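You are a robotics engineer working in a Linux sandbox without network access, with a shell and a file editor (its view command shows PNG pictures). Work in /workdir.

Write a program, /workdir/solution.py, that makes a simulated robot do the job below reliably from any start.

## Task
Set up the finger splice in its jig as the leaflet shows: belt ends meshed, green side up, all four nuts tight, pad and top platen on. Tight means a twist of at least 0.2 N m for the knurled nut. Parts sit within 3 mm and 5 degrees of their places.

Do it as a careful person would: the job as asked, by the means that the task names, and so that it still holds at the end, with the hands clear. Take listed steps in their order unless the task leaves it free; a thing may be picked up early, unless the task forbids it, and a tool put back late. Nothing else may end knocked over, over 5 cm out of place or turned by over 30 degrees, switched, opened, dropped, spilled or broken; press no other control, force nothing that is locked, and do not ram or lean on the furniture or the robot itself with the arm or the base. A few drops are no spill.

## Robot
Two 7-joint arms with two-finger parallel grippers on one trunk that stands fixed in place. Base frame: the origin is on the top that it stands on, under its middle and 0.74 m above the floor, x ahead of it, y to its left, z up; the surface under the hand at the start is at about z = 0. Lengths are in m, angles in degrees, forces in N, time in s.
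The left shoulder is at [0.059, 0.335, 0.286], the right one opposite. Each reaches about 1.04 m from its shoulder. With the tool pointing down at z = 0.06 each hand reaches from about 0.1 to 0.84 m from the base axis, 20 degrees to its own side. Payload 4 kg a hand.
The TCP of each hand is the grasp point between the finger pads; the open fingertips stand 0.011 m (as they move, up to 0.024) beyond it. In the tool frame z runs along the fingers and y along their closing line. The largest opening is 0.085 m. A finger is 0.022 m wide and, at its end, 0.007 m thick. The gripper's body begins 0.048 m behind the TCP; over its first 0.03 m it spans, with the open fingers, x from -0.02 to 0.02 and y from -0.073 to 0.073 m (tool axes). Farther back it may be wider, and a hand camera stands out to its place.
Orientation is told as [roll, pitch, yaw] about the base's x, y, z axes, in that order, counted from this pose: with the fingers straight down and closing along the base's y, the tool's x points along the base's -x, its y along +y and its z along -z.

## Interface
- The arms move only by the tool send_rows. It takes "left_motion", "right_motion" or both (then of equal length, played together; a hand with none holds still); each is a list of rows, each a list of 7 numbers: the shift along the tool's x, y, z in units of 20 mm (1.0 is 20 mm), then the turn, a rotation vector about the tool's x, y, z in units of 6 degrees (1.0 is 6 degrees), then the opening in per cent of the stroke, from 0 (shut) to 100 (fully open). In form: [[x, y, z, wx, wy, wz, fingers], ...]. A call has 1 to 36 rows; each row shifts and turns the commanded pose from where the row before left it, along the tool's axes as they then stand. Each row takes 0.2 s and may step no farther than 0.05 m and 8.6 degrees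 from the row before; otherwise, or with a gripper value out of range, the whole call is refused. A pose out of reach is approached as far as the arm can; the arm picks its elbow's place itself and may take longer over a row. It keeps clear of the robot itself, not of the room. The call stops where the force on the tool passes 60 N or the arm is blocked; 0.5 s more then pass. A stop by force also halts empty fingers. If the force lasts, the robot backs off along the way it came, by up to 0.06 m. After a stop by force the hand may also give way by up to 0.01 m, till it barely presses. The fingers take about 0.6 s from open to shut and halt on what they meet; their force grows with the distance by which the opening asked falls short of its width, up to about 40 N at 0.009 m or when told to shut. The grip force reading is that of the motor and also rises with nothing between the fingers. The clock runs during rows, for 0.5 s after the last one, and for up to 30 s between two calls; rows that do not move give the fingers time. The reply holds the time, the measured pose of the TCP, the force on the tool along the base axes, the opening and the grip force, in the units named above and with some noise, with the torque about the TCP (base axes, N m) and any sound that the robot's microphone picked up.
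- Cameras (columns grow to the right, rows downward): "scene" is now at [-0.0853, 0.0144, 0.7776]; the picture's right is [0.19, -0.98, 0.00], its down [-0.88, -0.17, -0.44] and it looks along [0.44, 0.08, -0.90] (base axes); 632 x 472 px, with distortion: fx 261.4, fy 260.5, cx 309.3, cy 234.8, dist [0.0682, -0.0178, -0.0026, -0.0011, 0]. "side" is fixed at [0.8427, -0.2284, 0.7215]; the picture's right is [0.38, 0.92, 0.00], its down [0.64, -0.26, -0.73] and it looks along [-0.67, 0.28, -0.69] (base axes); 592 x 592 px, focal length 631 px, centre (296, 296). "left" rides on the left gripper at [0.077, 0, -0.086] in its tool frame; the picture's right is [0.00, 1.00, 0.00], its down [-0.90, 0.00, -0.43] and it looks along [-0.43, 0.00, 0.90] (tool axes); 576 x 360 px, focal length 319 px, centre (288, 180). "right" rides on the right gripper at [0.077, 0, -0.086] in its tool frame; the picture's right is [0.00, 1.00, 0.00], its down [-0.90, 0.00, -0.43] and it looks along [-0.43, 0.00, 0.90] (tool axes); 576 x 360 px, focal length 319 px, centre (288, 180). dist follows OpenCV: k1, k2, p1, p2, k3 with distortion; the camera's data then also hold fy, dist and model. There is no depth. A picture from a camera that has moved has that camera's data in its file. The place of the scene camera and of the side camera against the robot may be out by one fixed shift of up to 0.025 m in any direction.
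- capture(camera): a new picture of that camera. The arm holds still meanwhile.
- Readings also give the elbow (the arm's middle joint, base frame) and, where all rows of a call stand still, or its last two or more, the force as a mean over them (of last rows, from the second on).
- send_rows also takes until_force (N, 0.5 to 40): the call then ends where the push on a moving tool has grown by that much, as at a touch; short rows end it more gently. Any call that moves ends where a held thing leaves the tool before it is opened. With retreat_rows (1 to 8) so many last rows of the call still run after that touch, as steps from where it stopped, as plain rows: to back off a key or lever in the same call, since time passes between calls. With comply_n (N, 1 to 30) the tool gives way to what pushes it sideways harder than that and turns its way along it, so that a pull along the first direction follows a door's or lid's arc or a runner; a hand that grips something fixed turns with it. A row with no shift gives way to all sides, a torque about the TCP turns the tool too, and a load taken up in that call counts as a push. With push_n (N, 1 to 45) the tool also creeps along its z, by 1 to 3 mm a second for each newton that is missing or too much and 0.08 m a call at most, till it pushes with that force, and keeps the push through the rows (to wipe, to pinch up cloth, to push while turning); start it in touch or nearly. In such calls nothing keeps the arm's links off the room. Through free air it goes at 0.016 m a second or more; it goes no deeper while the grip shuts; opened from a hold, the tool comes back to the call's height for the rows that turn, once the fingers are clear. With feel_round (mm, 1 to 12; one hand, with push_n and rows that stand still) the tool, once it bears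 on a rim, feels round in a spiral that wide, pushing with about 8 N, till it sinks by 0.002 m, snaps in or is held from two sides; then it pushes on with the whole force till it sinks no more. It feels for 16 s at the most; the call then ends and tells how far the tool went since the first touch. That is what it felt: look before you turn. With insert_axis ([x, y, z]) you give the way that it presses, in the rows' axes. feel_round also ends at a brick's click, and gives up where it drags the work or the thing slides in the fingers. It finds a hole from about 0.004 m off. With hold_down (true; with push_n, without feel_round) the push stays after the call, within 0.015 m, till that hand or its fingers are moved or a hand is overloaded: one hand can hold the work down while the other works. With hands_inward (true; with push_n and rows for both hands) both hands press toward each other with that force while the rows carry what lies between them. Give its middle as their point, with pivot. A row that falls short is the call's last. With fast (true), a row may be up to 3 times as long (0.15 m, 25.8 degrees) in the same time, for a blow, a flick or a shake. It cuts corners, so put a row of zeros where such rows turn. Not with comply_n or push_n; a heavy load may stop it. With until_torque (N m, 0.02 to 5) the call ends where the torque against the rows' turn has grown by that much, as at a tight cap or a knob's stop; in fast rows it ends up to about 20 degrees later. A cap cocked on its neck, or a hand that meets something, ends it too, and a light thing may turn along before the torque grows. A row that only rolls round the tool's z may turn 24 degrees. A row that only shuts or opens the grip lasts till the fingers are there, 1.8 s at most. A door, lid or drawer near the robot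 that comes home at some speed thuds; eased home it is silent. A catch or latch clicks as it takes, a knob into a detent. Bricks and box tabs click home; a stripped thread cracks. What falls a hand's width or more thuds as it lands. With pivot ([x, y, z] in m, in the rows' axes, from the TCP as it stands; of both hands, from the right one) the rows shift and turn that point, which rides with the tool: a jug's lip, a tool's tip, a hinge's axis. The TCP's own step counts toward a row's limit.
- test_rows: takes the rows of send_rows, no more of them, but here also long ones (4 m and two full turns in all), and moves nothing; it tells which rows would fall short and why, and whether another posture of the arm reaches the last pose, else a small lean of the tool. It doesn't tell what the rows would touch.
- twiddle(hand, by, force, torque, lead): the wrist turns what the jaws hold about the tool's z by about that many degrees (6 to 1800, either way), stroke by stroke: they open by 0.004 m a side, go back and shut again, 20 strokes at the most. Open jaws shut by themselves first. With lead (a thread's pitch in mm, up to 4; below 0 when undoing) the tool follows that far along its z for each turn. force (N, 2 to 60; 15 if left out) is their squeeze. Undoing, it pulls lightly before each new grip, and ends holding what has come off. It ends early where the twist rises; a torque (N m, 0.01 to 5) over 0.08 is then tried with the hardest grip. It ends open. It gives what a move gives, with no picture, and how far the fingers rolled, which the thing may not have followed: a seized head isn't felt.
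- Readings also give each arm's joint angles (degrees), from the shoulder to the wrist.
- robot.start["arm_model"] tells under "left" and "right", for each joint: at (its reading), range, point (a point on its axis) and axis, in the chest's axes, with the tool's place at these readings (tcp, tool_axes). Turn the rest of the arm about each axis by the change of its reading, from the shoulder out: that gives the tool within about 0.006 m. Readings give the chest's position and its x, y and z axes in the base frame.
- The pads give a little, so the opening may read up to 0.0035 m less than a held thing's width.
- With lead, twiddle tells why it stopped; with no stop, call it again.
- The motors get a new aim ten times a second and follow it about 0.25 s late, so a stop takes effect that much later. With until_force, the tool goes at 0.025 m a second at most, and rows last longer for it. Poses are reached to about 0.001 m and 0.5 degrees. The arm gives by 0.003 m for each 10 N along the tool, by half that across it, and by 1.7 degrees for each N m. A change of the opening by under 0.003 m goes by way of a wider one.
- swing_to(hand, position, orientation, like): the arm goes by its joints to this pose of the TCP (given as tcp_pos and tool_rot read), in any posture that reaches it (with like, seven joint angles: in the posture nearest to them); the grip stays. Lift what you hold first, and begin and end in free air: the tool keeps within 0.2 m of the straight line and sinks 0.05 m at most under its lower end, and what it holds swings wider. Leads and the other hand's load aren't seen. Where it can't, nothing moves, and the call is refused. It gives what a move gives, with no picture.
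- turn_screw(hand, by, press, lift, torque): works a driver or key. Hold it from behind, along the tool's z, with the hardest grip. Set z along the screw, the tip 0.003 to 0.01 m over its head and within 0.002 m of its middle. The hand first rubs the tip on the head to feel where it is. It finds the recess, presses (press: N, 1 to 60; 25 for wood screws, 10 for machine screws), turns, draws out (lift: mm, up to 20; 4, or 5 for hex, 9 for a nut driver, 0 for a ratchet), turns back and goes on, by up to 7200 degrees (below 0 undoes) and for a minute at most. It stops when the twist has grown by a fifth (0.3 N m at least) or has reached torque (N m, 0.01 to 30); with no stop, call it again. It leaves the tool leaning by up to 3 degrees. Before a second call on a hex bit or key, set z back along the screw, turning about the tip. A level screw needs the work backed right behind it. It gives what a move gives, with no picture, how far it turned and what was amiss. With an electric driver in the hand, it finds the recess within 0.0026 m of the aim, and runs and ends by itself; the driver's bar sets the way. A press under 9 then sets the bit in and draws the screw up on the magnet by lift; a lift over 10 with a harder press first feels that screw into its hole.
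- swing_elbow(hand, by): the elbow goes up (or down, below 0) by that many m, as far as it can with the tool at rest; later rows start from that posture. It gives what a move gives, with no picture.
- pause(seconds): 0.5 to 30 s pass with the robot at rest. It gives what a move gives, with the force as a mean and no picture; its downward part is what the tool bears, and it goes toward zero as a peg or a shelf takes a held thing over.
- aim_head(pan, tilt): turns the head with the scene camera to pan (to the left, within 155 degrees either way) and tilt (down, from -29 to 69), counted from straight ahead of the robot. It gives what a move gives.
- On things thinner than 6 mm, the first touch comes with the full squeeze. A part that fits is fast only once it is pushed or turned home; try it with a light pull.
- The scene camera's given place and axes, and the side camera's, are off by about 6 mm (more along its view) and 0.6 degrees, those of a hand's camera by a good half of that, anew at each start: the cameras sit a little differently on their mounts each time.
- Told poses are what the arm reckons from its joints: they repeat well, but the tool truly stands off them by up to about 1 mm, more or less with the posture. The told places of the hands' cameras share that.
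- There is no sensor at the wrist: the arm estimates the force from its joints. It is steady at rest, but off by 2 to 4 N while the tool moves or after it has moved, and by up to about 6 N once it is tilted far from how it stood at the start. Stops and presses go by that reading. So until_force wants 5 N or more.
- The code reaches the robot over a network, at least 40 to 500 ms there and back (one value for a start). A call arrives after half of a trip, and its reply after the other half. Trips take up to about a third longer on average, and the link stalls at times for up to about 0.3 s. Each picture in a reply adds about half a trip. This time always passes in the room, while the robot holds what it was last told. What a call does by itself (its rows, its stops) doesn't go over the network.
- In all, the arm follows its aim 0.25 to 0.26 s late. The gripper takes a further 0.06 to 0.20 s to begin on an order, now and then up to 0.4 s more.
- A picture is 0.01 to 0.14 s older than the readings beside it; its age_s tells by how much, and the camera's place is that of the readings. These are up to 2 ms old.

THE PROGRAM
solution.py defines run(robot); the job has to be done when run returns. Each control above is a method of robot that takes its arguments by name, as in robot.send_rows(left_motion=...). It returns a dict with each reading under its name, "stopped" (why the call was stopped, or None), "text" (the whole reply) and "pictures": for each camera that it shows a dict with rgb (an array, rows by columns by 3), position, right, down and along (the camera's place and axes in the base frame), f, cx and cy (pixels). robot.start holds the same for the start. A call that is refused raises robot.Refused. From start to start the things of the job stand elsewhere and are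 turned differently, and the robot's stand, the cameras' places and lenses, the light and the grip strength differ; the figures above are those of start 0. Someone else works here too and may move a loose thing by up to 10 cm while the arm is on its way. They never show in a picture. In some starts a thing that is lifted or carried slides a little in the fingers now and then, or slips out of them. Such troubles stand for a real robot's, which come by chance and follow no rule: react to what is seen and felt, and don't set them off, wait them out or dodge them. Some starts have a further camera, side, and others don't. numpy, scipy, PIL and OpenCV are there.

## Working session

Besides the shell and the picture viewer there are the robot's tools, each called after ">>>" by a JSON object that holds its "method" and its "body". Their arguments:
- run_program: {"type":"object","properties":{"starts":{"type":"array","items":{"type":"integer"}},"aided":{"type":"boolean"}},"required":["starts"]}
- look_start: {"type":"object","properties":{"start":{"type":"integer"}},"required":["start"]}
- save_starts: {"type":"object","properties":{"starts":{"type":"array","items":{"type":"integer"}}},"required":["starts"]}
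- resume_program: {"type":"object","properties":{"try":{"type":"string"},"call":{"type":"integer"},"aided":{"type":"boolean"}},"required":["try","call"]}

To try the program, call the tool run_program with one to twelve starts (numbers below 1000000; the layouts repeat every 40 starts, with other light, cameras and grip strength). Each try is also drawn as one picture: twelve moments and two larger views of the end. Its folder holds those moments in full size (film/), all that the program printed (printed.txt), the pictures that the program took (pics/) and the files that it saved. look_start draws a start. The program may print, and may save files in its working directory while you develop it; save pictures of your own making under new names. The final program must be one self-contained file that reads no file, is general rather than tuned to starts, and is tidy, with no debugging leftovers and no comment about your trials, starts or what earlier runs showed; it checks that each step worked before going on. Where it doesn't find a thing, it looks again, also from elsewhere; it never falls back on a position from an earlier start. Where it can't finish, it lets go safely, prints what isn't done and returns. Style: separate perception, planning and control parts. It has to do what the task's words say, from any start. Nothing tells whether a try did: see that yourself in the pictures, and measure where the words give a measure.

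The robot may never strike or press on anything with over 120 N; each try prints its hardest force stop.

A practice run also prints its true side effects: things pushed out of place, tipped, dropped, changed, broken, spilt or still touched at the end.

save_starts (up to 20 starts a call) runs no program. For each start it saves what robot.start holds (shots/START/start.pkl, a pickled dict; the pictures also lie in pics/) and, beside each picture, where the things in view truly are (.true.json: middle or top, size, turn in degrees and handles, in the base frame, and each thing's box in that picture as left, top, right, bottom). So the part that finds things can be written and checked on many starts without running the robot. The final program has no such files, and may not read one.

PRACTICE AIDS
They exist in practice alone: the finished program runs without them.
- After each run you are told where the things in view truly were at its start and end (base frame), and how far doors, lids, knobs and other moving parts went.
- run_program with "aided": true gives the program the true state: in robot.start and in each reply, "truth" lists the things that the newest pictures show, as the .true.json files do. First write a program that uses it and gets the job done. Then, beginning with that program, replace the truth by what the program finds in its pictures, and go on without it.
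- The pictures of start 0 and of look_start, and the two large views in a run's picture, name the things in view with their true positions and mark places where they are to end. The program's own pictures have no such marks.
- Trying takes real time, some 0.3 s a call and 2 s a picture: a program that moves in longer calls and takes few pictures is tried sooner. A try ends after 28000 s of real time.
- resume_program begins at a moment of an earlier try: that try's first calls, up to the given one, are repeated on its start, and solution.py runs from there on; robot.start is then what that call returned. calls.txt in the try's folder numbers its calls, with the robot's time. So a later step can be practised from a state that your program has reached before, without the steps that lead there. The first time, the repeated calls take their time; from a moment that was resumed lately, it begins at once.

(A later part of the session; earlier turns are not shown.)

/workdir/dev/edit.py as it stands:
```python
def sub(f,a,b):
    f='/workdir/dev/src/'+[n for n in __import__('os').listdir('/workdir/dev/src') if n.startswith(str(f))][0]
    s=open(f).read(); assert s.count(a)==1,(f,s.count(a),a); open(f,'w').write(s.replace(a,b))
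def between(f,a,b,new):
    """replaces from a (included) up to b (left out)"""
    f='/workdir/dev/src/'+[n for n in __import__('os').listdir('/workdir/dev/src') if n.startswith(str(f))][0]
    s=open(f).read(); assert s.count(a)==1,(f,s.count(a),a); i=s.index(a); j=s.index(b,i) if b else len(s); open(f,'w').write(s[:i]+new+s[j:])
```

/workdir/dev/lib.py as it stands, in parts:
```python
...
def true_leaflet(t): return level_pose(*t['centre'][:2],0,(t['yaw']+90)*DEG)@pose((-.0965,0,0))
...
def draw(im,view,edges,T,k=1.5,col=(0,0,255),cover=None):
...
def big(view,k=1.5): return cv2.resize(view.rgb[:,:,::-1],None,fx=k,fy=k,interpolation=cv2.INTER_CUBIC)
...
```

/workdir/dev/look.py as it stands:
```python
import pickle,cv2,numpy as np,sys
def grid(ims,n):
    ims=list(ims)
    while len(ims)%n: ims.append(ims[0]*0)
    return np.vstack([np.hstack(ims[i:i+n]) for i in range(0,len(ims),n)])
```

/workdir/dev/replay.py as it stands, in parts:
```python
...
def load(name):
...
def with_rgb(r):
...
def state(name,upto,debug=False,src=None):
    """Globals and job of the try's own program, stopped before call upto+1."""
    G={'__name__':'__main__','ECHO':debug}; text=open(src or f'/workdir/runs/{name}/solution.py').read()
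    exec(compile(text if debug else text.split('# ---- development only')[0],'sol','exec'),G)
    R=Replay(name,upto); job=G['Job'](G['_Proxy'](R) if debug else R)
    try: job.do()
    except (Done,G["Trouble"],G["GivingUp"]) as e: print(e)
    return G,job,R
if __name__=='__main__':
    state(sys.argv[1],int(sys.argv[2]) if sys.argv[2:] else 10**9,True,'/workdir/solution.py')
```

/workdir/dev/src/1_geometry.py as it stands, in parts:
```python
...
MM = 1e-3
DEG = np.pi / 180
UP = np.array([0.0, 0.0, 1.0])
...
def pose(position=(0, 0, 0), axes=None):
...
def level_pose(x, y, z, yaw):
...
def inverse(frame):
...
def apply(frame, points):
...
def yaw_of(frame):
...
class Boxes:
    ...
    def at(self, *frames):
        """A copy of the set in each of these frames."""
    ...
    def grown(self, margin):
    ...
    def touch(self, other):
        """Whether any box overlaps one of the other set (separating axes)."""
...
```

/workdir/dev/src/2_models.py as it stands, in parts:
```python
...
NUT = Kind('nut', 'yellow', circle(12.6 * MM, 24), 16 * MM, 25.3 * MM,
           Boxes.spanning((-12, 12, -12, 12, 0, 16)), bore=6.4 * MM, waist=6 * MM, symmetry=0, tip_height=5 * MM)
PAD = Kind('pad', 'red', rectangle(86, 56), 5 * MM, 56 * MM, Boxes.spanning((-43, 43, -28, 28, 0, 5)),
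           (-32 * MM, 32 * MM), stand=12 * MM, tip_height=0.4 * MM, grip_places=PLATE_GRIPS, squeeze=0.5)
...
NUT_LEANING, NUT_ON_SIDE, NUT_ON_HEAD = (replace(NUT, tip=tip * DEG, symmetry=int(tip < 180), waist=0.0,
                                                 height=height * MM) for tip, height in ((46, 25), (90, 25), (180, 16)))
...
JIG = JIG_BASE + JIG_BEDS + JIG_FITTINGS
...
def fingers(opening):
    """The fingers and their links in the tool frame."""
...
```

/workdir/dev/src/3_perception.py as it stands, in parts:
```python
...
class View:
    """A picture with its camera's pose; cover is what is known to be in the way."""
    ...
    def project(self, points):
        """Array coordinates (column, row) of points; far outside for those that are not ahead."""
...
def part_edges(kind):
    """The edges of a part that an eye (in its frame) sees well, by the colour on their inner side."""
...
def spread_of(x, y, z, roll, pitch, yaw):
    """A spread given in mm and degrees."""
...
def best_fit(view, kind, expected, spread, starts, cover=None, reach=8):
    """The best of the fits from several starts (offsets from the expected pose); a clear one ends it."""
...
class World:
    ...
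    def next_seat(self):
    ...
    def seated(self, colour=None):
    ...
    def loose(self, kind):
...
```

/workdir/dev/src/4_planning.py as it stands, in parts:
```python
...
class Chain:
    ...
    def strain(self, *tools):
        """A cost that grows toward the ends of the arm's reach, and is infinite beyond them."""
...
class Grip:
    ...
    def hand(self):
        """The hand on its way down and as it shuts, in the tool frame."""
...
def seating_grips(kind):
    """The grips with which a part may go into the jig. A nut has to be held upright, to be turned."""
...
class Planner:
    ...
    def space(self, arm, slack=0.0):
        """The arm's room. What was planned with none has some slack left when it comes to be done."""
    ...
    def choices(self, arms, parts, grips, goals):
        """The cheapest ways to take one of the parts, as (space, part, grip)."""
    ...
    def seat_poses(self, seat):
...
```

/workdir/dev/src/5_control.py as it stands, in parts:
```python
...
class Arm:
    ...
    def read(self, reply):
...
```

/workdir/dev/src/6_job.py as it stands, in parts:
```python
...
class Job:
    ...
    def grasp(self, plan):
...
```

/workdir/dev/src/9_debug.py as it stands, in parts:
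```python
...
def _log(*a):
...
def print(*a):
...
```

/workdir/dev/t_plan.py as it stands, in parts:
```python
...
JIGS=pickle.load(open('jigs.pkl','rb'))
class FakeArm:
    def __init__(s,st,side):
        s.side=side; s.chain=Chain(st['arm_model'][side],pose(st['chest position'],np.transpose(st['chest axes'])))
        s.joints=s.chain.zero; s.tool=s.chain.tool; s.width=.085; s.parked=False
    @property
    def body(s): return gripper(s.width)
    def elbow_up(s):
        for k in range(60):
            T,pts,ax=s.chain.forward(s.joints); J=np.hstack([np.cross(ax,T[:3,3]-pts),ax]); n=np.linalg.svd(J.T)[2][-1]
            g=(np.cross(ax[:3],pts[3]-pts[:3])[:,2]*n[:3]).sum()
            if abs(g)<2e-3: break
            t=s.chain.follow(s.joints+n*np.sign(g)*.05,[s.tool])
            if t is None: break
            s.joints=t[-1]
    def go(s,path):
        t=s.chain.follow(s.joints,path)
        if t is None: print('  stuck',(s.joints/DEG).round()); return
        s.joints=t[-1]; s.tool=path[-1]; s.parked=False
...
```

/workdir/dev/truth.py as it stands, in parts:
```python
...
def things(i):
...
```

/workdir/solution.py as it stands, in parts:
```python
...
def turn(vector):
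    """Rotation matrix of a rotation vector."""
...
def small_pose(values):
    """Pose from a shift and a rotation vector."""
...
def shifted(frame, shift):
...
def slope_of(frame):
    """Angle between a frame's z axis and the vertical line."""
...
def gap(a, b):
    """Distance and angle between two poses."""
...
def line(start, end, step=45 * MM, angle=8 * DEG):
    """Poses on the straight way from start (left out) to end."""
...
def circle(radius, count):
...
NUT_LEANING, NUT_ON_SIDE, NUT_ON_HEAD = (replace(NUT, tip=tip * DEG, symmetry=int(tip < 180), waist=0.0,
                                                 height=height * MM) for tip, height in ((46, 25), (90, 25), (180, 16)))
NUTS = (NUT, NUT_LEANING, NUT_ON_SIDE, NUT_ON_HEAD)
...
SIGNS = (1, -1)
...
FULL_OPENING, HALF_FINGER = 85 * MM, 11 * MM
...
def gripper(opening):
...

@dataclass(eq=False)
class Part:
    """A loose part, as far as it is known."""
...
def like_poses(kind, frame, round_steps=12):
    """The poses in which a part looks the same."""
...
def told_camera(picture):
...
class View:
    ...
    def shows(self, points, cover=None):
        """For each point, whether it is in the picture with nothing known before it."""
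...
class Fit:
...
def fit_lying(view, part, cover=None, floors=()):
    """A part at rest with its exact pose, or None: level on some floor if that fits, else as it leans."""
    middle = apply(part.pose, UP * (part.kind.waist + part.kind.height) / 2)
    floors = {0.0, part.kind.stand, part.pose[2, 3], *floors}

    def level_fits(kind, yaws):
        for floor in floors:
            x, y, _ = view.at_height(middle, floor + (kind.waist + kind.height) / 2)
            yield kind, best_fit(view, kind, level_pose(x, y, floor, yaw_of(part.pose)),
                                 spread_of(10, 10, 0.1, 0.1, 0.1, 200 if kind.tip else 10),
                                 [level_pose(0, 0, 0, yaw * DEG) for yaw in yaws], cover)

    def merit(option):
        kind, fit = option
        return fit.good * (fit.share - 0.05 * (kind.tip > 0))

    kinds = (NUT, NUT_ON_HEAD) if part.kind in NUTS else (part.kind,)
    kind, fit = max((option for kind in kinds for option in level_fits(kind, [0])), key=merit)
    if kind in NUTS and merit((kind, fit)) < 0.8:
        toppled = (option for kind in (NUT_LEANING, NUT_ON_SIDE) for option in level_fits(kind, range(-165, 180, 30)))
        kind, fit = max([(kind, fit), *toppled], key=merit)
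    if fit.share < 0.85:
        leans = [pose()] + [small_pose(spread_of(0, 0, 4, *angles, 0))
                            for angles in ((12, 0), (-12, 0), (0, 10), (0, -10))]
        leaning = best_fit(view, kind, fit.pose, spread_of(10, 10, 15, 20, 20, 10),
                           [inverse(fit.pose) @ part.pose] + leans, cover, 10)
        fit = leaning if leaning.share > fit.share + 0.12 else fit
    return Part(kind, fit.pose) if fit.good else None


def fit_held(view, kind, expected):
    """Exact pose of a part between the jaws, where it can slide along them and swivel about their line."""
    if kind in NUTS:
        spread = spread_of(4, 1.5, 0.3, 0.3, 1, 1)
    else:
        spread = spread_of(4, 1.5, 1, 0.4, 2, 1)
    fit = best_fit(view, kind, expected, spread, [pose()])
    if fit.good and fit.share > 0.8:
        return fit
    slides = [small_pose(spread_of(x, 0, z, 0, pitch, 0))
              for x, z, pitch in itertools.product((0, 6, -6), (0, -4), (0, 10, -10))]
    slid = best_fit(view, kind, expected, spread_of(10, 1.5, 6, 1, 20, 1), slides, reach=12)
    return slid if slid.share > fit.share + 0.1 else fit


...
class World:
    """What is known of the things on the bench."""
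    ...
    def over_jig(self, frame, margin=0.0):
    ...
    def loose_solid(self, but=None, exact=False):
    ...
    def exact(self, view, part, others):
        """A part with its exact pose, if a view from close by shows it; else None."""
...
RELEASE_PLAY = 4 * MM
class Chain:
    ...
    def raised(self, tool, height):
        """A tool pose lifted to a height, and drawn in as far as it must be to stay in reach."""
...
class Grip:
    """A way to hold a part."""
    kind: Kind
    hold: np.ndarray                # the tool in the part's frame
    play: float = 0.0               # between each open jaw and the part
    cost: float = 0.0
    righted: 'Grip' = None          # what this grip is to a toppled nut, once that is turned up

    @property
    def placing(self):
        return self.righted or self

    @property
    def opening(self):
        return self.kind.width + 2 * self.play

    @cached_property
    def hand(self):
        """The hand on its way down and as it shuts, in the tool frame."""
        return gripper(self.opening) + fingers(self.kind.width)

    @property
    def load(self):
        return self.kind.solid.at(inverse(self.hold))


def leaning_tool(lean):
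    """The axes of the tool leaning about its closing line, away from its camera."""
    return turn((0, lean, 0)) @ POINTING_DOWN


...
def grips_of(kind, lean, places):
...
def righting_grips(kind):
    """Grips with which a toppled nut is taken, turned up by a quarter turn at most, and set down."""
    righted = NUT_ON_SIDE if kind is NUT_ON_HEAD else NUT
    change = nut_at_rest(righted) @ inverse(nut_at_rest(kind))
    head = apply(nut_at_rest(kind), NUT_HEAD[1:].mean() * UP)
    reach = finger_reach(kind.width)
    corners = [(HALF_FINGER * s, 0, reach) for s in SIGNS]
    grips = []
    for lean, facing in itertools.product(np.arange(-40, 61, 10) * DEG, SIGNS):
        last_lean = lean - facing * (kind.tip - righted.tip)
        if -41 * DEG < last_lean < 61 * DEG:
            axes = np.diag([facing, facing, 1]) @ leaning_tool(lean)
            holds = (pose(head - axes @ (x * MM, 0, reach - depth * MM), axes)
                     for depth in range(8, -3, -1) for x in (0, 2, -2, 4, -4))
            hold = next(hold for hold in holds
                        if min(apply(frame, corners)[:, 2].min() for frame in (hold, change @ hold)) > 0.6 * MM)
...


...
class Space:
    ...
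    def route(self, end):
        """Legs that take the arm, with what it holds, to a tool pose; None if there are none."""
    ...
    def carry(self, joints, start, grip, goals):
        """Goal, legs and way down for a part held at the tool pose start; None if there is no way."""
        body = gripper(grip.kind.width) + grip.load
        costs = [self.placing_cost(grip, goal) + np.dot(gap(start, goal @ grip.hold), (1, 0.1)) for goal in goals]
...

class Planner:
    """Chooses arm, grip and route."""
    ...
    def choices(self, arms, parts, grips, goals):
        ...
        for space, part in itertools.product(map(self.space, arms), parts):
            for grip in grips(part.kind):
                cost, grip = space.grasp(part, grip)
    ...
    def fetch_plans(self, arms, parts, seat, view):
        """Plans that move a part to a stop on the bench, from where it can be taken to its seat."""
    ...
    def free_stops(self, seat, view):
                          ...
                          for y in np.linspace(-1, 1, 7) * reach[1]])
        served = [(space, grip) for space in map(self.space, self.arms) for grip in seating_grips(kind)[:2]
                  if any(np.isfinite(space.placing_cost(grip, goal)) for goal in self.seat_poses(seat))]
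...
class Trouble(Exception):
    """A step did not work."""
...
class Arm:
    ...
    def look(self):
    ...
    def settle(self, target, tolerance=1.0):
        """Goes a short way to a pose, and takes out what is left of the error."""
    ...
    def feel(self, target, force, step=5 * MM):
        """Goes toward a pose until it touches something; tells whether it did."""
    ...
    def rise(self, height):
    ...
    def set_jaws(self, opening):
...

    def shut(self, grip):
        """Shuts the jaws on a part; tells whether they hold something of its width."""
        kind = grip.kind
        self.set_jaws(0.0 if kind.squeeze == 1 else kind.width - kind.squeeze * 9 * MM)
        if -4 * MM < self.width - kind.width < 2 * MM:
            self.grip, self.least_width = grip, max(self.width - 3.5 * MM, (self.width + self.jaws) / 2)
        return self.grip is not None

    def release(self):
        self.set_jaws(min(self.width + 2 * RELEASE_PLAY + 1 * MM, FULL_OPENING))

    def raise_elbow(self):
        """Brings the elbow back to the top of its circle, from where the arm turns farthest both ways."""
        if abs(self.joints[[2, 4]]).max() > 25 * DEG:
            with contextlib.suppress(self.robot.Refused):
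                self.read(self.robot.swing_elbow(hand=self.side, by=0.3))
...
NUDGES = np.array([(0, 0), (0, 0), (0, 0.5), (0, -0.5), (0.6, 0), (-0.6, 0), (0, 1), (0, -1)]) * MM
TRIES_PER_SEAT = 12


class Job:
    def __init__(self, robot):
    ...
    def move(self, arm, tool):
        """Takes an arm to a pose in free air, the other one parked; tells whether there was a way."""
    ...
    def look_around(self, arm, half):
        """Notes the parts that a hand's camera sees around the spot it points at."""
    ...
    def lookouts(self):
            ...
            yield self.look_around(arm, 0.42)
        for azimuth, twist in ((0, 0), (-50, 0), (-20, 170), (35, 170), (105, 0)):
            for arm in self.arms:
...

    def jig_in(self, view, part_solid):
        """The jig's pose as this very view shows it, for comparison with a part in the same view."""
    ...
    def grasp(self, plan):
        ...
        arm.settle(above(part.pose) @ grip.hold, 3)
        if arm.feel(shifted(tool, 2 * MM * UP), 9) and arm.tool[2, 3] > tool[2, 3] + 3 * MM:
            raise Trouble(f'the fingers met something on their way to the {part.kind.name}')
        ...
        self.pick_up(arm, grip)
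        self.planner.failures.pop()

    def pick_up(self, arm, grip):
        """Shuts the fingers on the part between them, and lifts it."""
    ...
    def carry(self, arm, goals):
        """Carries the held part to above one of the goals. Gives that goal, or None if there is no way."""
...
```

```bash
cd /workdir/dev; awk '($1>=200 && $1<=232) || ($1>=296 && $1<=312) || ($1>=345 && $1<=400)' ../runs/013_start9/log.txt | cut -c1-220
```

```text
200   348     > twiddle ['fingers rolled: 820.0', 'strokes: 6']
200   348   twiddle = 0.0 1044 [ 285.2 -192.1   66.2]
201   348   fit_jig = [-0.6 -0.3  0.3 -0.1  0.3 -0.1] 0.98 47
201   348   best_fit = [-0.   0.  -0.4  0.  -0.  -0. ] 0.85 41
201   348   nut_on = 1.57
203   379     > twiddle ['fingers rolled: 277.0', 'strokes: 3']
203   379   twiddle = 0.0 277 [ 285.4 -192.    64.8]
204   379   fit_jig = [-0.5 -0.4  0.4 -0.1  0.   0. ] 1.0 29
204   379   best_fit = [-0.   0.  -1.2  0.  -0.  -0. ] 0.81 39
204   379   nut_on = 0.84
205   380  work_on ===== nut real 473
207   382   plan_for = right seat [120.4 -56.6  -0.    0.   -0.   -0. ]  lean 0 play 0.007 at [ 0.  0. 29.] legs 1 [  63.   19.   39.  137.  -24.   30. -124.]
209   386   note = 0.17 [('nut', 120, -55, 0)]
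210   386   plan_for = right seat [120.2 -55.8  -0.    0.   -0.   -0. ]  lean 0 play 0.007 at [ 0.  0. 29.] legs 1 [ 80.  18.   3. 134.  -2.  28. -75.]
212   391   feel = False [ 0.4  0.3 -0.5]
213   391   exact = None
213   391  ** Trying again: the nut is not between the fingers.
213   391  recover
215   397   feel = False [ 0.1 -0.4 -0.4]
216   397   note = 0.25 [('nut', 84, 22, 0)]
216   397  work_on ===== nut real 494
217   397   plan_for = right seat [ 369.9 -686.1    0.     0.     0.     0. ]  lean 0 play 0.007 at [ 0.  0. 29.] legs 1 [ 80.  18.   4. 133.  -2.  29. -75.]
219   404   note = 0.17 [('top p', 413, -474, 0, 5), ('nut', 368, -686, 0), ('pad', 389, -579, 11)]
220   404   plan_for = right seat [ 368.7 -686.6    0.     0.    -0.    -0. ]  lean 0 play 0.007 at [ 0.  0. 29.] legs 1 [-44.  36.   7.  98.  -6.  46.  39.]
222   409   feel = False [ 0.3  0.4 -0.7]
223   409   exact = (array([-0. ,  0.1,  0. , -0. , -0. ,  0. ]), 0)
226   413   shut = True 0.0256
227   415   feel = False [ 0.   0.  -0.4]
229   416   fit_held = [ 0.2  0.   0.  -0.  -0.5  0. ] 1.0 40
297   726   note = 0.17 [('nut', 140, -91, 0), ('nut', 85, 19, 0)]
299   728   plan_for = left seat [140.  -91.3  -0.   -0.   -0.    0. ]  lean 0 play 0.007 at [ 0.  0. 29.] legs 1 [ 67.  33. -17. 106.  14.  43. -32.]
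301   733   feel = False [ 0.2 -0.2 -0.6]
302   733   exact = (array([-0.3,  0.4,  0. , -0. , -0. ,  0. ]), 0)
304   736   shut = True 0.0253
305   738   feel = False [-0.2  0.4  0.5]
306   739  ** Trying again: the nut slipped out of the left hand.
306   739  recover
308   742   feel = False [ 0.   0.  -0.3]
309   742   note = 0.25 [('nut', 85, 19, 0), ('nut', 142, -90, 0)]
309   742  work_on ===== nut real 934
310   742   plan_for = left seat [142.6 -90.5  -0.   -0.   -0.    0. ]  lean 0 play 0.007 at [ 0.  0. 29.] legs 1 [ 67.  33. -17. 107.  14.  42. -32.]
312   744   note = 0.17 [('nut', 85, 19, 0), ('nut', 142, -90, 0)]
346   864  work_on ===== nut real 1103
348   864   plan_for = left FETCH [85.7 19.7 -0.  -0.  -0.   0. ]  lean 40 play 0.007 at [ 7.  4. 31.] legs 3 [ 69.  74. -24.  17.  24.  91. 162.]
352   874   note = 0.17 [('nut', 86, 20, 0)]
355   876   plan_for = left FETCH [86.6 20.4  0.   0.   0.   0. ]  lean 40 play 0.007 at [ 8.  0. 31.] legs 1 [ 45.  32.   0. 136. -62.  45. 162.]
357   883   feel = False [-1.  -0.4  0. ]
358   883   exact = (array([-0.3, -0. ,  0. , -0. ,  0. , -0. ]), 180)
358   883  ** Trying again: the nut is not between the fingers.
358   883  recover
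360   888   feel = False [ 0.7 -0.4  1.2]
361   888   note = 0.25 [('nut', 86, 20, 0)]
361   888  work_on ===== nut real 1135
366   900   swing_to_parked left [-21.  34.  79.  80. -33.  92.  31.]
368   905   plan_for = right FETCH [86.4 20.6 -0.   0.   0.   0. ]  lean 40 play 0.007 at [ 7.  4. 31.] legs 1 [-22.  32.  75.  80. -30.  90.  29.]
371   914   note = 0.17 [('nut', 86, 21, 0)]
373   914   plan_for = right FETCH [86.6 21.9  0.   0.   0.   0. ]  lean 40 play 0.007 at [ 7. -4. 31.] legs 3 [ 58.  47. -13.  95. -16.  72. 150.]
377   922   note = 0.17 [('nut', 86, 20, 0)]
380   924   plan_for = right FETCH [86.6 20.7  0.   0.   0.   0. ]  lean 40 play 0.007 at [ 7.  4. 31.] legs 2 [ 43.  34.  -9. 129. -59.  42. 153.]
383   931   note = 0.17 [('nut', 86, 21, 0)]
385   931   plan_for = right FETCH [86.8 21.6  0.   0.   0.   0. ]  lean 40 play 0.007 at [ 7.  4. 31.] legs 1 [ 60.  46.  -9.  95. -18.  73. 152.]
387   939   feel = False [-1.3 -0.4 -0.9]
388   939   exact = (array([-0.7, -0. , -0. , -0. , -0. ,  0. ]), 180)
388   939  ** Trying again: the nut is not between the fingers.
388   939  recover
390   944   feel = False [0.3 0.3 0.3]
391   944   note = 0.25 [('nut', 86, 21, 0)]
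391   944  work_on ===== nut real 1207
393   944   plan_for = right FETCH [86.6 22.   0.   0.   0.  -0. ]  lean 60 play 0.007 at [12.  0. 27.] legs 1 [ 60.  46.  -9.  95. -17.  73. 152.]
395   950   note = 0.17 [('nut', 86, 21, 0)]
398   951   plan_for = right FETCH [86.8 21.1  0.  -0.   0.  -0. ]  lean 60 play 0.007 at [12.  0. 27.] legs 1 [ 42.  54. -10. 102. -36.  73. 155.]
400   958   feel = False [-0.5 -0.6 -0.4]
```

```bash
cd /workdir/dev; python3 show.py 0.75 3 013_start7:390 013_start7:393 013_start7:405 013_start9:209 013_start9:213 013_start9:216 013_start9:352 013_start9:358 013_start9:388; awk '($1>=400 && $1<=430)' ../runs/013_start9/log.txt | cut -c1-220 | head -20
```

```text
400   958   feel = False [-0.5 -0.6 -0.4]
401   958   exact = (array([-2.6, -1.4, -4.4, -4.8,  1.4, -0.1]), 0)
403   962   shut = True 0.0253
404   964   feel = False [ 0.8  0.5 -0.4]
406   965   fit_held = [ 0.8  0.3  1.2 -0.1 -0.5  0. ] 0.93 37
409   968   fit_held = [-0.1 -0.1  0.  -0.1  0.5 -0. ] 1.0 40
410   971   feel = False [0.1 0.3 0.3]
411   973   feel = False [0.3 0.6 0.5]
413   976  work_on ===== nut real 1260
414   976   plan_for = right seat [138.4 -60.   -2.5  -0.4   0.7  29.9]  lean 0 play 0.007 at [ 0.  0. 29.] legs 1 [ 42.  59. -17.  90. -10.  88. 158.]
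416   982   note = 0.17 [('nut', 139, -59, 0)]
418   984   plan_for = right seat [139.6 -60.   -0.    0.   -0.   -0. ]  lean 0 play 0.007 at [ 0.  0. 29.] legs 1 [ 82.  18.  11. 133.  -8.  29. -19.]
420   989   feel = False [-0.4 -1.  -1. ]
421   989   exact = (array([-0.3,  0.3,  0. ,  0. , -0. , -0. ]), 0)
424   993   shut = True 0.0256
425   994   feel = False [-0.2  0.2 -0.1]
427   996   fit_held = [-0.   0.   0.1 -0.  -0.4  0. ] 1.0 40
```

View /tmp/a.png

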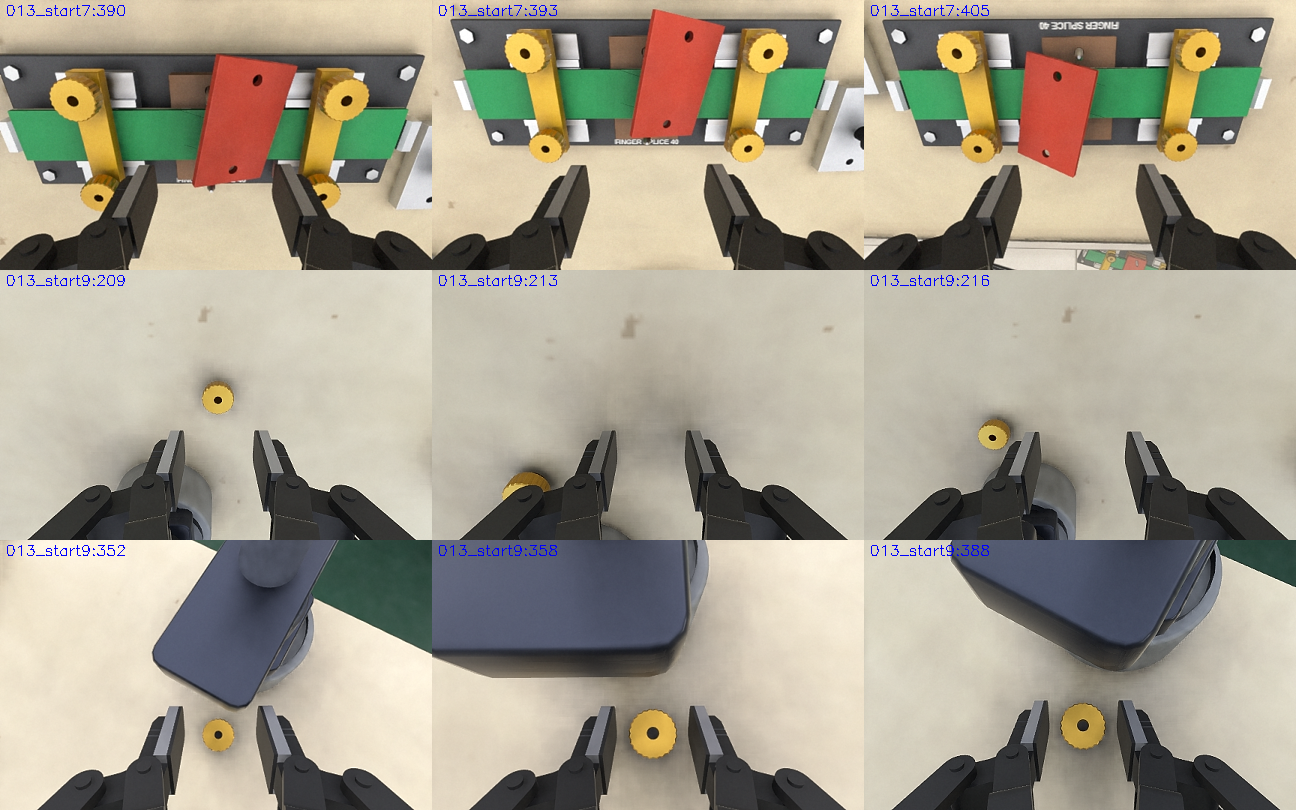

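```bash
cd /workdir/dev; cat > t_pad.py <<'E'
import replay,numpy as np,pickle,io,contextlib
np.set_printoptions(precision=1,suppress=True,linewidth=200)
G,job,R=replay.state('013_start7',393); globals().update({k:v for k,v in G.items() if k[0]!='_'})
w=job.world; part=w.loose(PAD)[0]; rel=inverse(w.jig)@part.pose; print(rel[:3,3]*1000,rel[:3,2]*100,yaw_of(rel)/DEG,part.blur)
P=job.planner; seat=w.next_seat()
for arm in job.arms:
    S=P.space(arm)
    for g in seating_grips(PAD)[:10]:
        tool=part.pose@g.hold; o=[]
        for gg in (g,replace(g,play=2.5*MM)):
            h=gg.hand.at(tool); o.append([n for n,b in (('jig',JIG.at(w.jig).grown(-.001)),('nuts',w.seated('yellow').grown(-.001)),('green',w.seated('green').grown(-.001)),('leaf',S.leaflet)) if h.touch(b)])
        print(arm.side,(g.hold[:3,3]*1000).round(),round(yaw_of(g.hold)/DEG),'strain',round(arm.chain.strain(tool),2),o,S.grasp(part,g)[0])
print(len(P.choices(job.arms,[part],seating_grips,P.seat_poses(seat))))
E
python3 - < t_pad.py & cat > t_n.py <<'E'
import replay,numpy as np,pickle
for n in (352,358,388,401):
    G,job,R=replay.state('013_start9',n-1) if n==352 else (G,job,R)
    break
rec=R.rec
out=[]
for n in (352,358,383,388,395,401,416,421):
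    c,k,r=rec[n]; side=k['camera']; arm=[a for a in job.arms if a.side==side][0]
    m=max(i for i in range(n) if isinstance(rec[i][2],dict) and f'{side}_tcp_pos' in rec[i][2]); arm.read(rec[m][2])
    out.append(dict(n=n,picture=replay.with_rgb(r)['pictures'][side],camera=arm.tool@arm.mount,tint=arm.tint,tool=arm.tool,width=arm.width,at=(.0866,.021) if n<410 else (.1396,-.06)))
pickle.dump(out,open('nutviews.pkl','wb'))
E
python3 - < t_n.py; wait; cat > t_n2.py <<'E'
from lib import *
ims=[]
for d in pickle.load(open('nutviews.pkl','rb')):
    v=View(d['picture'],d['camera'],d['tint'],fingers(d['width']).grown(2*MM).at(d['tool'])); P=level_pose(*d['at'],0,0); o=[]
    for kind in (NUT,NUT_ON_HEAD):
        f=best_fit(v,kind,P,spread_of(10,10,.1,.1,.1,10),[pose()]); o.append(f'{f.share:.2f}/{f.count}')
        c=v.project(apply(f.pose,UP*.012)); im=big(v,4); draw(im,v,part_edges(kind),f.pose,4); c=(c*4).astype(int); ims.append(cv2.getRectSubPix(im,(300,300),tuple(map(float,c))))
    f=best_fit(v,NUT,P,spread_of(10,10,10,.1,.1,10),[pose()])
    print(d['n'],((v.eye-P[:3,3])*1000).round(),o,'free z',round(f.pose[2,3]*1000,1),round(f.share,2))
cv2.imwrite('/tmp/a.png',np.vstack([np.hstack(ims[i:i+4]) for i in (0,4,8)]))
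E
python3 - < t_n2.py
```

```text
Trying again: the belt end slipped out of the left hand.
Trying again: the pad slipped out of the left hand.
replay ends at 394: capture
[-19.9 -11.5  32.8] [-39.2   7.7  91.7] 79.08035139882713 0.0
left [ 0.  0. 20.] 180 strain 0.0 [['jig', 'nuts', 'green'], ['jig', 'nuts', 'green']] inf
left [ 0.  0. 20.] 0 strain 0.0 [['jig', 'nuts', 'green'], ['jig', 'nuts', 'green']] inf
left [12.  0. 20.] 180 strain 0.0 [['nuts', 'green'], ['jig', 'nuts', 'green']] inf
left [12.  0. 20.] 0 strain 0.0 [['nuts', 'green'], ['jig', 'nuts', 'green']] inf
left [-12.   0.  20.] 180 strain 0.0 [['jig', 'nuts', 'green'], ['jig', 'nuts', 'green']] inf
left [-12.   0.  20.] 0 strain 0.0 [['jig', 'nuts', 'green'], ['jig', 'nuts', 'green']] inf
left [24.  0. 20.] 180 strain 0.0 [['jig', 'nuts', 'green'], ['nuts', 'green']] inf
left [24.  0. 20.] 0 strain 0.0 [['jig', 'nuts', 'green'], ['nuts', 'green']] inf
left [-24.   0.  20.] 180 strain 0.0 [['jig', 'nuts', 'green'], ['jig', 'nuts', 'green']] inf
left [-24.   0.  20.] 0 strain 0.0 [['jig', 'nuts', 'green'], ['jig', 'nuts', 'green']] inf
right [ 0.  0. 20.] 180 strain 0.0 [['jig', 'nuts', 'green'], ['jig', 'nuts', 'green']] inf
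right [ 0.  0. 20.] 0 strain 0.0 [['jig', 'nuts', 'green'], ['jig', 'nuts', 'green']] inf
right [12.  0. 20.] 180 strain 0.0 [['nuts', 'green'], ['jig', 'nuts', 'green']] inf
right [12.  0. 20.] 0 strain 0.0 [['nuts', 'green'], ['jig', 'nuts', 'green']] inf
right [-12.   0.  20.] 180 strain 0.0 [['jig', 'nuts', 'green'], ['jig', 'nuts', 'green']] inf
right [-12.   0.  20.] 0 strain 0.0 [['jig', 'nuts', 'green'], ['jig', 'nuts', 'green']] inf
right [24.  0. 20.] 180 strain 0.0 [['jig', 'nuts', 'green'], ['nuts', 'green']] inf
right [24.  0. 20.] 0 strain 0.0 [['jig', 'nuts', 'green'], ['nuts', 'green']] inf
right [-24.   0.  20.] 180 strain 0.0 [['jig', 'nuts', 'green'], ['jig', 'nuts', 'green']] inf
right [-24.   0.  20.] 0 strain 0.0 [['jig', 'nuts', 'green'], ['jig', 'nuts', 'green']] inf
0
Trying again: the nut is not between the fingers.
Trying again: the nut slipped out of the left hand.
replay ends at 352: capture
352 [  2.  -1. 214.] ['1.00/48', '0.79/38'] free z 0.7 0.96
358 [  2.  -3. 147.] ['0.67/32', '0.85/41'] free z -5.2 1.0
383 [  7.   3. 221.] ['1.00/48', '0.73/35'] free z 1.0 0.98
388 [  7.   3. 153.] ['0.67/32', '0.88/42'] free z -5.9 0.98
395 [ 54.   0. 210.] ['0.90/43', '0.67/32'] free z -0.6 0.9
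401 [ 53.  -2. 142.] ['0.73/35', '0.40/19'] free z -3.2 0.88
416 [ 54.  57. 192.] ['0.88/42', '0.50/24'] free z -6.5 0.9
421 [ 54.  55. 123.] ['0.83/40', '0.46/26'] free z -1.9 0.96
```

View /tmp/a.png

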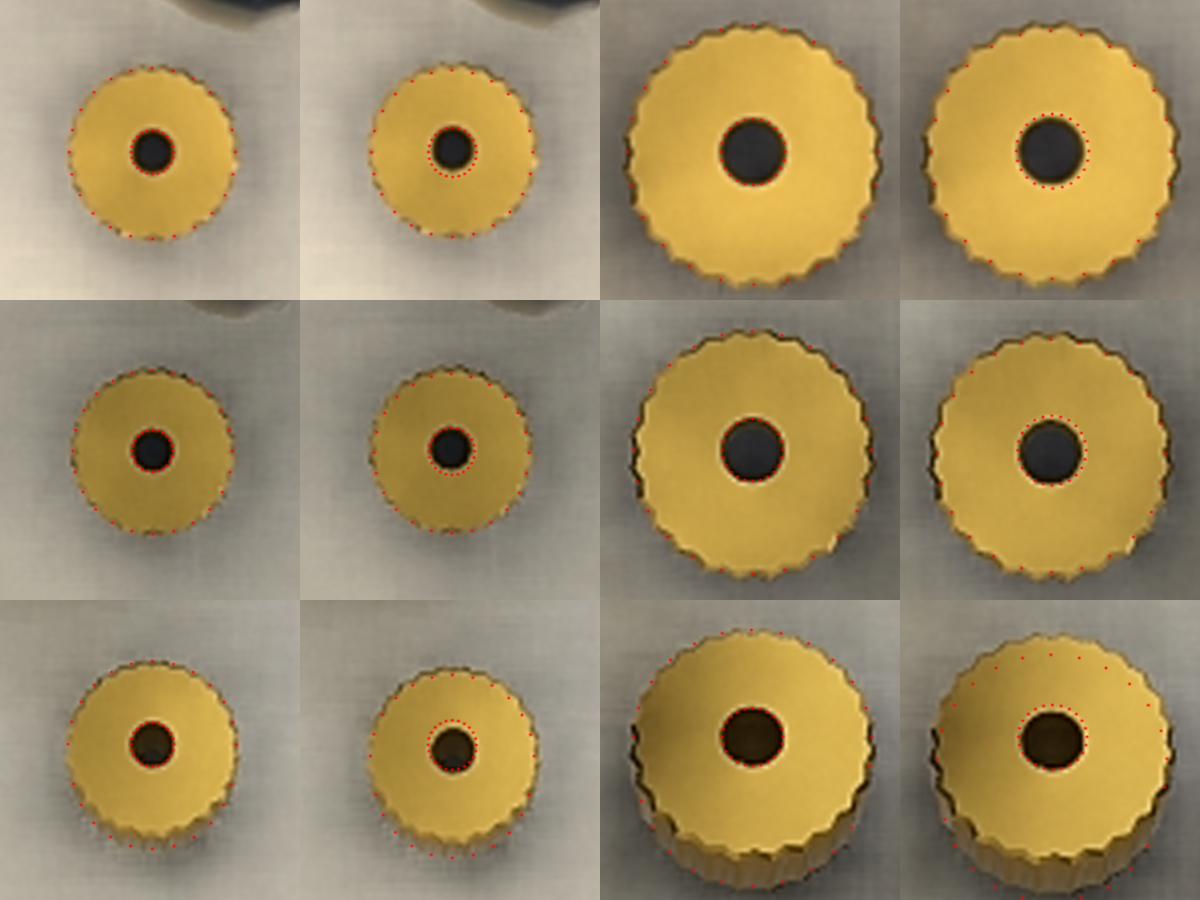

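```bash
cd /workdir/dev; cp -r src src_013; python3 - <<'E'
from edit import *
# ---- models
sub(2,"""    @property
    def solid(self):
        return self.kind.solid.at(self.pose)
""","""    @property
    def solid(self):
        return self.kind.solid.at(self.pose)

    @property
    def askew(self):
        \"\"\"Whether it leans on something, as after a fall.\"\"\"
        return slope_of(self.pose) > 5 * DEG
""")
# ---- perception
between(3,"    kinds = (NUT, NUT_ON_HEAD) if part.kind in NUTS","def fit_held(",'''    surroundings = middle + np.column_stack([circle(17 * MM, 8), np.zeros(8)])
    any_way_up = part.kind in NUTS and part.blur and view.shows(surroundings).all()
    kinds = (NUT, NUT_ON_HEAD) if any_way_up else (part.kind,)
    kind, fit = max((option for kind in kinds for option in level_fits(kind, [0])), key=merit)
    if any_way_up and merit((kind, fit)) < 0.8:
        toppled = (option for kind in (NUT_LEANING, NUT_ON_SIDE) for option in level_fits(kind, range(-165, 180, 30)))
        kind, fit = max([(kind, fit), *toppled], key=merit)
    if fit.share < 0.85:
        leans = [pose()] + [small_pose(spread_of(0, 0, 5, *angles, 0))
                            for angles in ((18, 0), (-18, 0), (0, 12), (0, -12))]
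        leaning = best_fit(view, kind, fit.pose, spread_of(10, 10, 15, 20, 20, 10),
                           [inverse(fit.pose) @ part.pose] + leans, cover, 10)
        if leaning.share > fit.share + 0.12 and leaning.pose[2, 3] > -1.5 * MM:
            fit = leaning
    return Part(kind, fit.pose) if fit.good else None


''')
# ---- planning
between(4,"    righted: 'Grip' = None ","def leaning_tool(",'''    righted: 'Grip' = None          # how a part that has fallen is held as it is set down again
    span: float = None              # of the part between the jaws, if that is not its width

    @property
    def placing(self):
        return self.righted or self

    @property
    def width(self):
        return self.span or self.kind.width

    @property
    def opening(self):
        return self.width + 2 * self.play

    @cached_property
    def hand(self):
        """The hand on its way down and as it shuts, in the tool frame."""
        return gripper(self.opening) + fingers(self.width)

    @property
    def load(self):
        return self.kind.solid.at(inverse(self.hold))


''')
between(4,"            holds = (pose(head - axes","@dataclass(eq=False)\nclass Plan:",'''            holds = [pose(head - axes @ (x * MM, 0, reach - depth * MM), axes)
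                     for depth in range(8, -3, -1) for x in (0, 2, -2, 4, -4)]
            holds = [hold for hold in holds
                     if min(apply(frame, corners)[:, 2].min() for frame in (hold, change @ hold)) > 0.6 * MM]
            cost = abs(lean + last_lean - 25 * DEG) + 0.3 * (lean > last_lean)
            grips += [Grip(kind, spin @ hold, 7 * MM, cost, Grip(righted, change @ hold))
                      for hold in holds[:1] for spin in like_poses(kind, pose())]
    return grips


def upright_grips(part, grips):
    """These grips for a flat part that lies askew, with the hand upright: the part stays aslant in the jaws."""
    kind = part.kind
    level = inverse(part.pose) @ level_pose(*part.pose[:3, 3], yaw_of(part.pose))
    upright = []
    for grip in grips:
        x = grip.hold[0, 3]
        section = apply(inverse(level), [(x, s * kind.width / 2, z) for s in SIGNS for z in (0, kind.height)])
        foot = pose((0, section[:, 1].mean(), section[:, 2].min() + 1 * MM))
        span = np.ptp(section[:, 1])
        righted = Grip(kind, pose((0, 0, foot[2, 3] - apply(inverse(level), kind.outline @ np.eye(2, 3))[:, 2].min()))
                       @ grip.hold, span=span)
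        upright.append(Grip(kind, level @ foot @ grip.hold, grip.play, grip.cost + 0.3, righted, span))
    return upright


def seating_grips(part):
    """The grips with which a part may go into the jig. A nut has to be held upright, to be turned."""
    kind = part.kind
    leans = [] if kind.tip or part.askew else [0] if kind is NUT else range(0, 41, 10)
    return [grip for lean in leans for grip in grips_of(kind, lean * DEG, kind.grip_places)]


def fetching_grips(part):
    """The grips with which a part may be moved on the bench."""
    kind = part.kind
    if kind.tip:
        return righting_grips(kind)
    places = kind.grip_places + kind.spare_places
    grips = [grip for lean in range(0, 61, 10) for grip in grips_of(kind, lean * DEG, places)]
    return grips + upright_grips(part, grips) if part.askew and kind is not NUT else grips


''')
sub(4,"for grip in grips(part.kind):","for grip in grips(part):")
sub(4,"for grip in seating_grips(kind)[:2]","for grip in grips_of(kind, 0, kind.grip_places)[:2]")
sub(4,"body = gripper(grip.kind.width) + grip.load","body = gripper(grip.width) + grip.load")
# ---- control
between(5,"    def shut(self, grip):","    def raise_elbow(",'''    def shut(self, grip):
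        """Shuts the jaws on a part; tells whether they hold something of its width."""
        kind = grip.kind
        least, most = sorted((grip.width, kind.width))
        self.set_jaws(0.0 if kind.squeeze == 1 else least - kind.squeeze * 9 * MM)
        if least - 4 * MM < self.width < most + 2 * MM:
            self.grip = grip
            self.least_width = max(min(self.width, least) - 3.5 * MM, (min(self.width, least) + self.jaws) / 2)
        return self.grip is not None

    def release(self):
        width = max(self.width, self.grip.kind.width) if self.grip else self.width
        self.set_jaws(min(width + 2 * RELEASE_PLAY + 1 * MM, FULL_OPENING))

''')
# ---- job
between(6,"        for azimuth, twist in ((0, 0), (-50, 0)","    def jig_in(",'''        for (reach, azimuth), arm in itertools.product(LOOKOUTS, self.arms):
            angle = azimuth * DEG * np.sign(arm.chain.shoulder[1])
            spot = apply(level_pose(*arm.chain.shoulder[:2], 0, angle), (reach, 0, 0.33))
            if self.move(arm, arm.chain.upright(spot, 0)):
                yield self.look_around(arm, 0.42)

''')
sub(6,"TRIES_PER_SEAT = 12\n","""TRIES_PER_SEAT = 12
# Where to look for a part that is hidden: distance and direction from the shoulder, outward in degrees.
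LOOKOUTS = ((0.23, 30), (0.23, -50), (0.23, 110), (0.48, 0), (0.48, -50), (0.48, 110), (0.64, -25), (0.64, 25))
""")
between(6,"        if arm.feel(shifted(tool, 2 * MM * UP), 9) and","        self.planner.failures.pop()",'''        doubt = 6 * MM * part.askew
        if arm.feel(shifted(tool, (2 * MM + doubt) * UP), 9) and arm.tool[2, 3] > tool[2, 3] + 3 * MM + doubt:
            raise Trouble(f'the fingers met something on their way to the {part.kind.name}')
        world.parts.remove(part)
        seen = world.exact(arm.look(), part, world.loose_solid(exact=True))
        if not seen or max(np.divide(gap(seen.pose, part.pose), (6 * MM + doubt, 15 * DEG))) > 1:
            raise Trouble(f'the {part.kind.name} is not between the fingers')
        if part.askew:
            tool = shifted(tool, (seen.pose - part.pose)[:3, 3] * (1, 1, 0))
            arm.settle(shifted(tool, UP * (arm.tool - tool)[2, 3]), 2)
            if arm.feel(shifted(tool, -4 * MM * UP), 7, 2 * MM):
                arm.rise(2.5 * MM)
        else:
            arm.settle(seen.pose @ grip.hold, 1.3)
        self.pick_up(arm, grip)
''')
E
cat >> src/9_debug.py <<'E'
# ---- practice drops
_INJECT = globals().get('INJECT', 0)
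if _INJECT:
    _S = dict(rng=None, seen=set(), mode=None)
    def _drop(arm, path):
        rows = arm.rows(path, arm.jaws)
        while len(rows) > 34:
            arm.read(arm.robot.send_rows(**{f'{arm.side}_motion': rows[:30]})); rows = rows[30:]
        for row in rows[-2:]: row[6] = min(100., float(100 * (arm.width + 7 * MM) / FULL_OPENING))
        arm.read(arm.robot.send_rows(**{f'{arm.side}_motion': rows + [[0.] * 6 + [rows[-1][6]]]}))
        name, arm.grip, arm.jaws = arm.grip.kind.name, None, 0.0
        arm.read(arm.robot.send_rows(**{f'{arm.side}_motion': [[0.] * 7] * 3}))
        raise Trouble(f'DROP {name}')
    _put_in, _line_up = Job.put_in, Job.line_up
    def _inject(job, arm, seat, goal):
        if _S['rng'] is None: _S['rng'] = np.random.default_rng(int(abs(job.robot.start['left_tcp_pos'][0]) * 1e4) + _INJECT)
        rng = _S['rng']
        if seat not in _S['seen']:
            _S['seen'].add(seat)
            if rng.random() < (0.35 if seat.kind is NUT else 0.7):
                way = job.planner.space(arm, 2 * MM).carry(arm.joints, arm.tool, arm.grip, [goal])
                if way:
                    path = [arm.tool] + sum(way[1], []); fine = sum((line(a, b, 12 * MM, 4 * DEG) for a, b in zip(path, path[1:])), [])
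                    on = [k for k, t in enumerate(fine) if job.world.over_jig(t @ inverse(arm.grip.hold), 25 * MM)]
                    k = rng.choice(on) if rng.random() < 0.7 else rng.integers(len(fine))
                    _log('INJECT', k, len(fine)); _drop(arm, fine[:k + 1])
        return _put_in(job, arm, seat, goal)
    Job.put_in = _inject
    def _no_run_down(job, seat):
        arm = next(a for a in job.arms if not a.parked); arm.rise(max(0.001, 0.1 - arm.tool[2, 3]))
    Job.run_down = _no_run_down
E
cat > build.sh <<'E'
#!/bin/bash
# build.sh [final | inject N]
cd /workdir/dev/src
python3 - "$1" "$2" <<'P'
import glob,sys
parts=[open(f).read().rstrip('\n') for f in sorted(glob.glob('[1-6]_*.py'))]
s='\n\n\n'.join(parts)+'\n'
if sys.argv[1]!='final':
    d=open('9_debug.py').read()
    if sys.argv[1]=='inject': d=d.replace("globals().get('INJECT', 0)",sys.argv[2])
    s+=d
open('/workdir/solution.py','w').write(s); compile(s,'solution.py','exec'); print(len(s.splitlines()),'lines')
P
E
cat > t_pad2.py <<'E'
import t_plan
from lib import *
for kind in NUTS[1:]:
    G=righting_grips(kind); print(round(kind.tip/DEG),len(G),sorted({round(g.cost,2) for g in G}))
i=7; st=pickle.load(open(f'/workdir/shots/{i}/start.pkl','rb')); T=things(i); w=World(); w.jig=t_plan.JIGS[i]
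w.leaflet=true_leaflet([t for t in T if t['name']=='leaflet'][0])
for s in w.seats[:9]: s.filled=s.done=True
arms=[t_plan.FakeArm(st,h) for h in('left','right')]; P=Planner(w,arms); w.clutter=lambda *a:0.
for a in arms: a.go(line(a.tool,a.chain.raised(a.tool,.37))); a.go(sum(P.space(a).route(a.chain.parked),[])); a.parked=True
pic_=st['pictures']['scene']; view=View(pic_,told_camera(pic_))
for z,roll in ((32.8,23),(37.7,27)):
    rel=pose((-.0199,-.0115,z*MM),turn((0,-roll*DEG,0))@turn(UP*79*DEG)); part=Part(PAD,w.jig@rel); w.parts=[part]
    t=time.time(); p=next(P.fetch_plans(arms,[part],w.seats[9],view),None)
    if p:
        tool=inverse(w.jig)@part.pose@p.grip.hold; print(time.time()-t,tool[:3,3]*1000,tool[:3,2],p.grip.span,p.grip.play,p.grip.righted.hold[:3,3]*1000)
    else: print('none')
E
python3 - < t_pad2.py
```

```text
46 12 [np.float64(0.02), np.float64(0.33), np.float64(0.37), np.float64(0.46), np.float64(0.49), np.float64(0.68), np.float64(0.72), np.float64(0.81), np.float64(0.84), np.float64(1.03), np.float64(1.16), np.float64(1.19)]
90 4 [np.float64(0.09), np.float64(0.26), np.float64(0.39), np.float64(0.56)]
180 36 [np.float64(0.09), np.float64(0.26), np.float64(0.56)]
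2.1211071014404297 [-16.62  12.29  45.17] [-0. -0. -1.] 0.05361524976701151 0.007 [24.    0.   26.31]
2.183629274368286 [-21.   -11.31  46.54] [-0. -0. -1.] 0.05232129085198726 0.007 [ 0.    0.   25.04]
```

```bash
cd /workdir/dev; ./build.sh inject 1
```

```text
2127 lines
```

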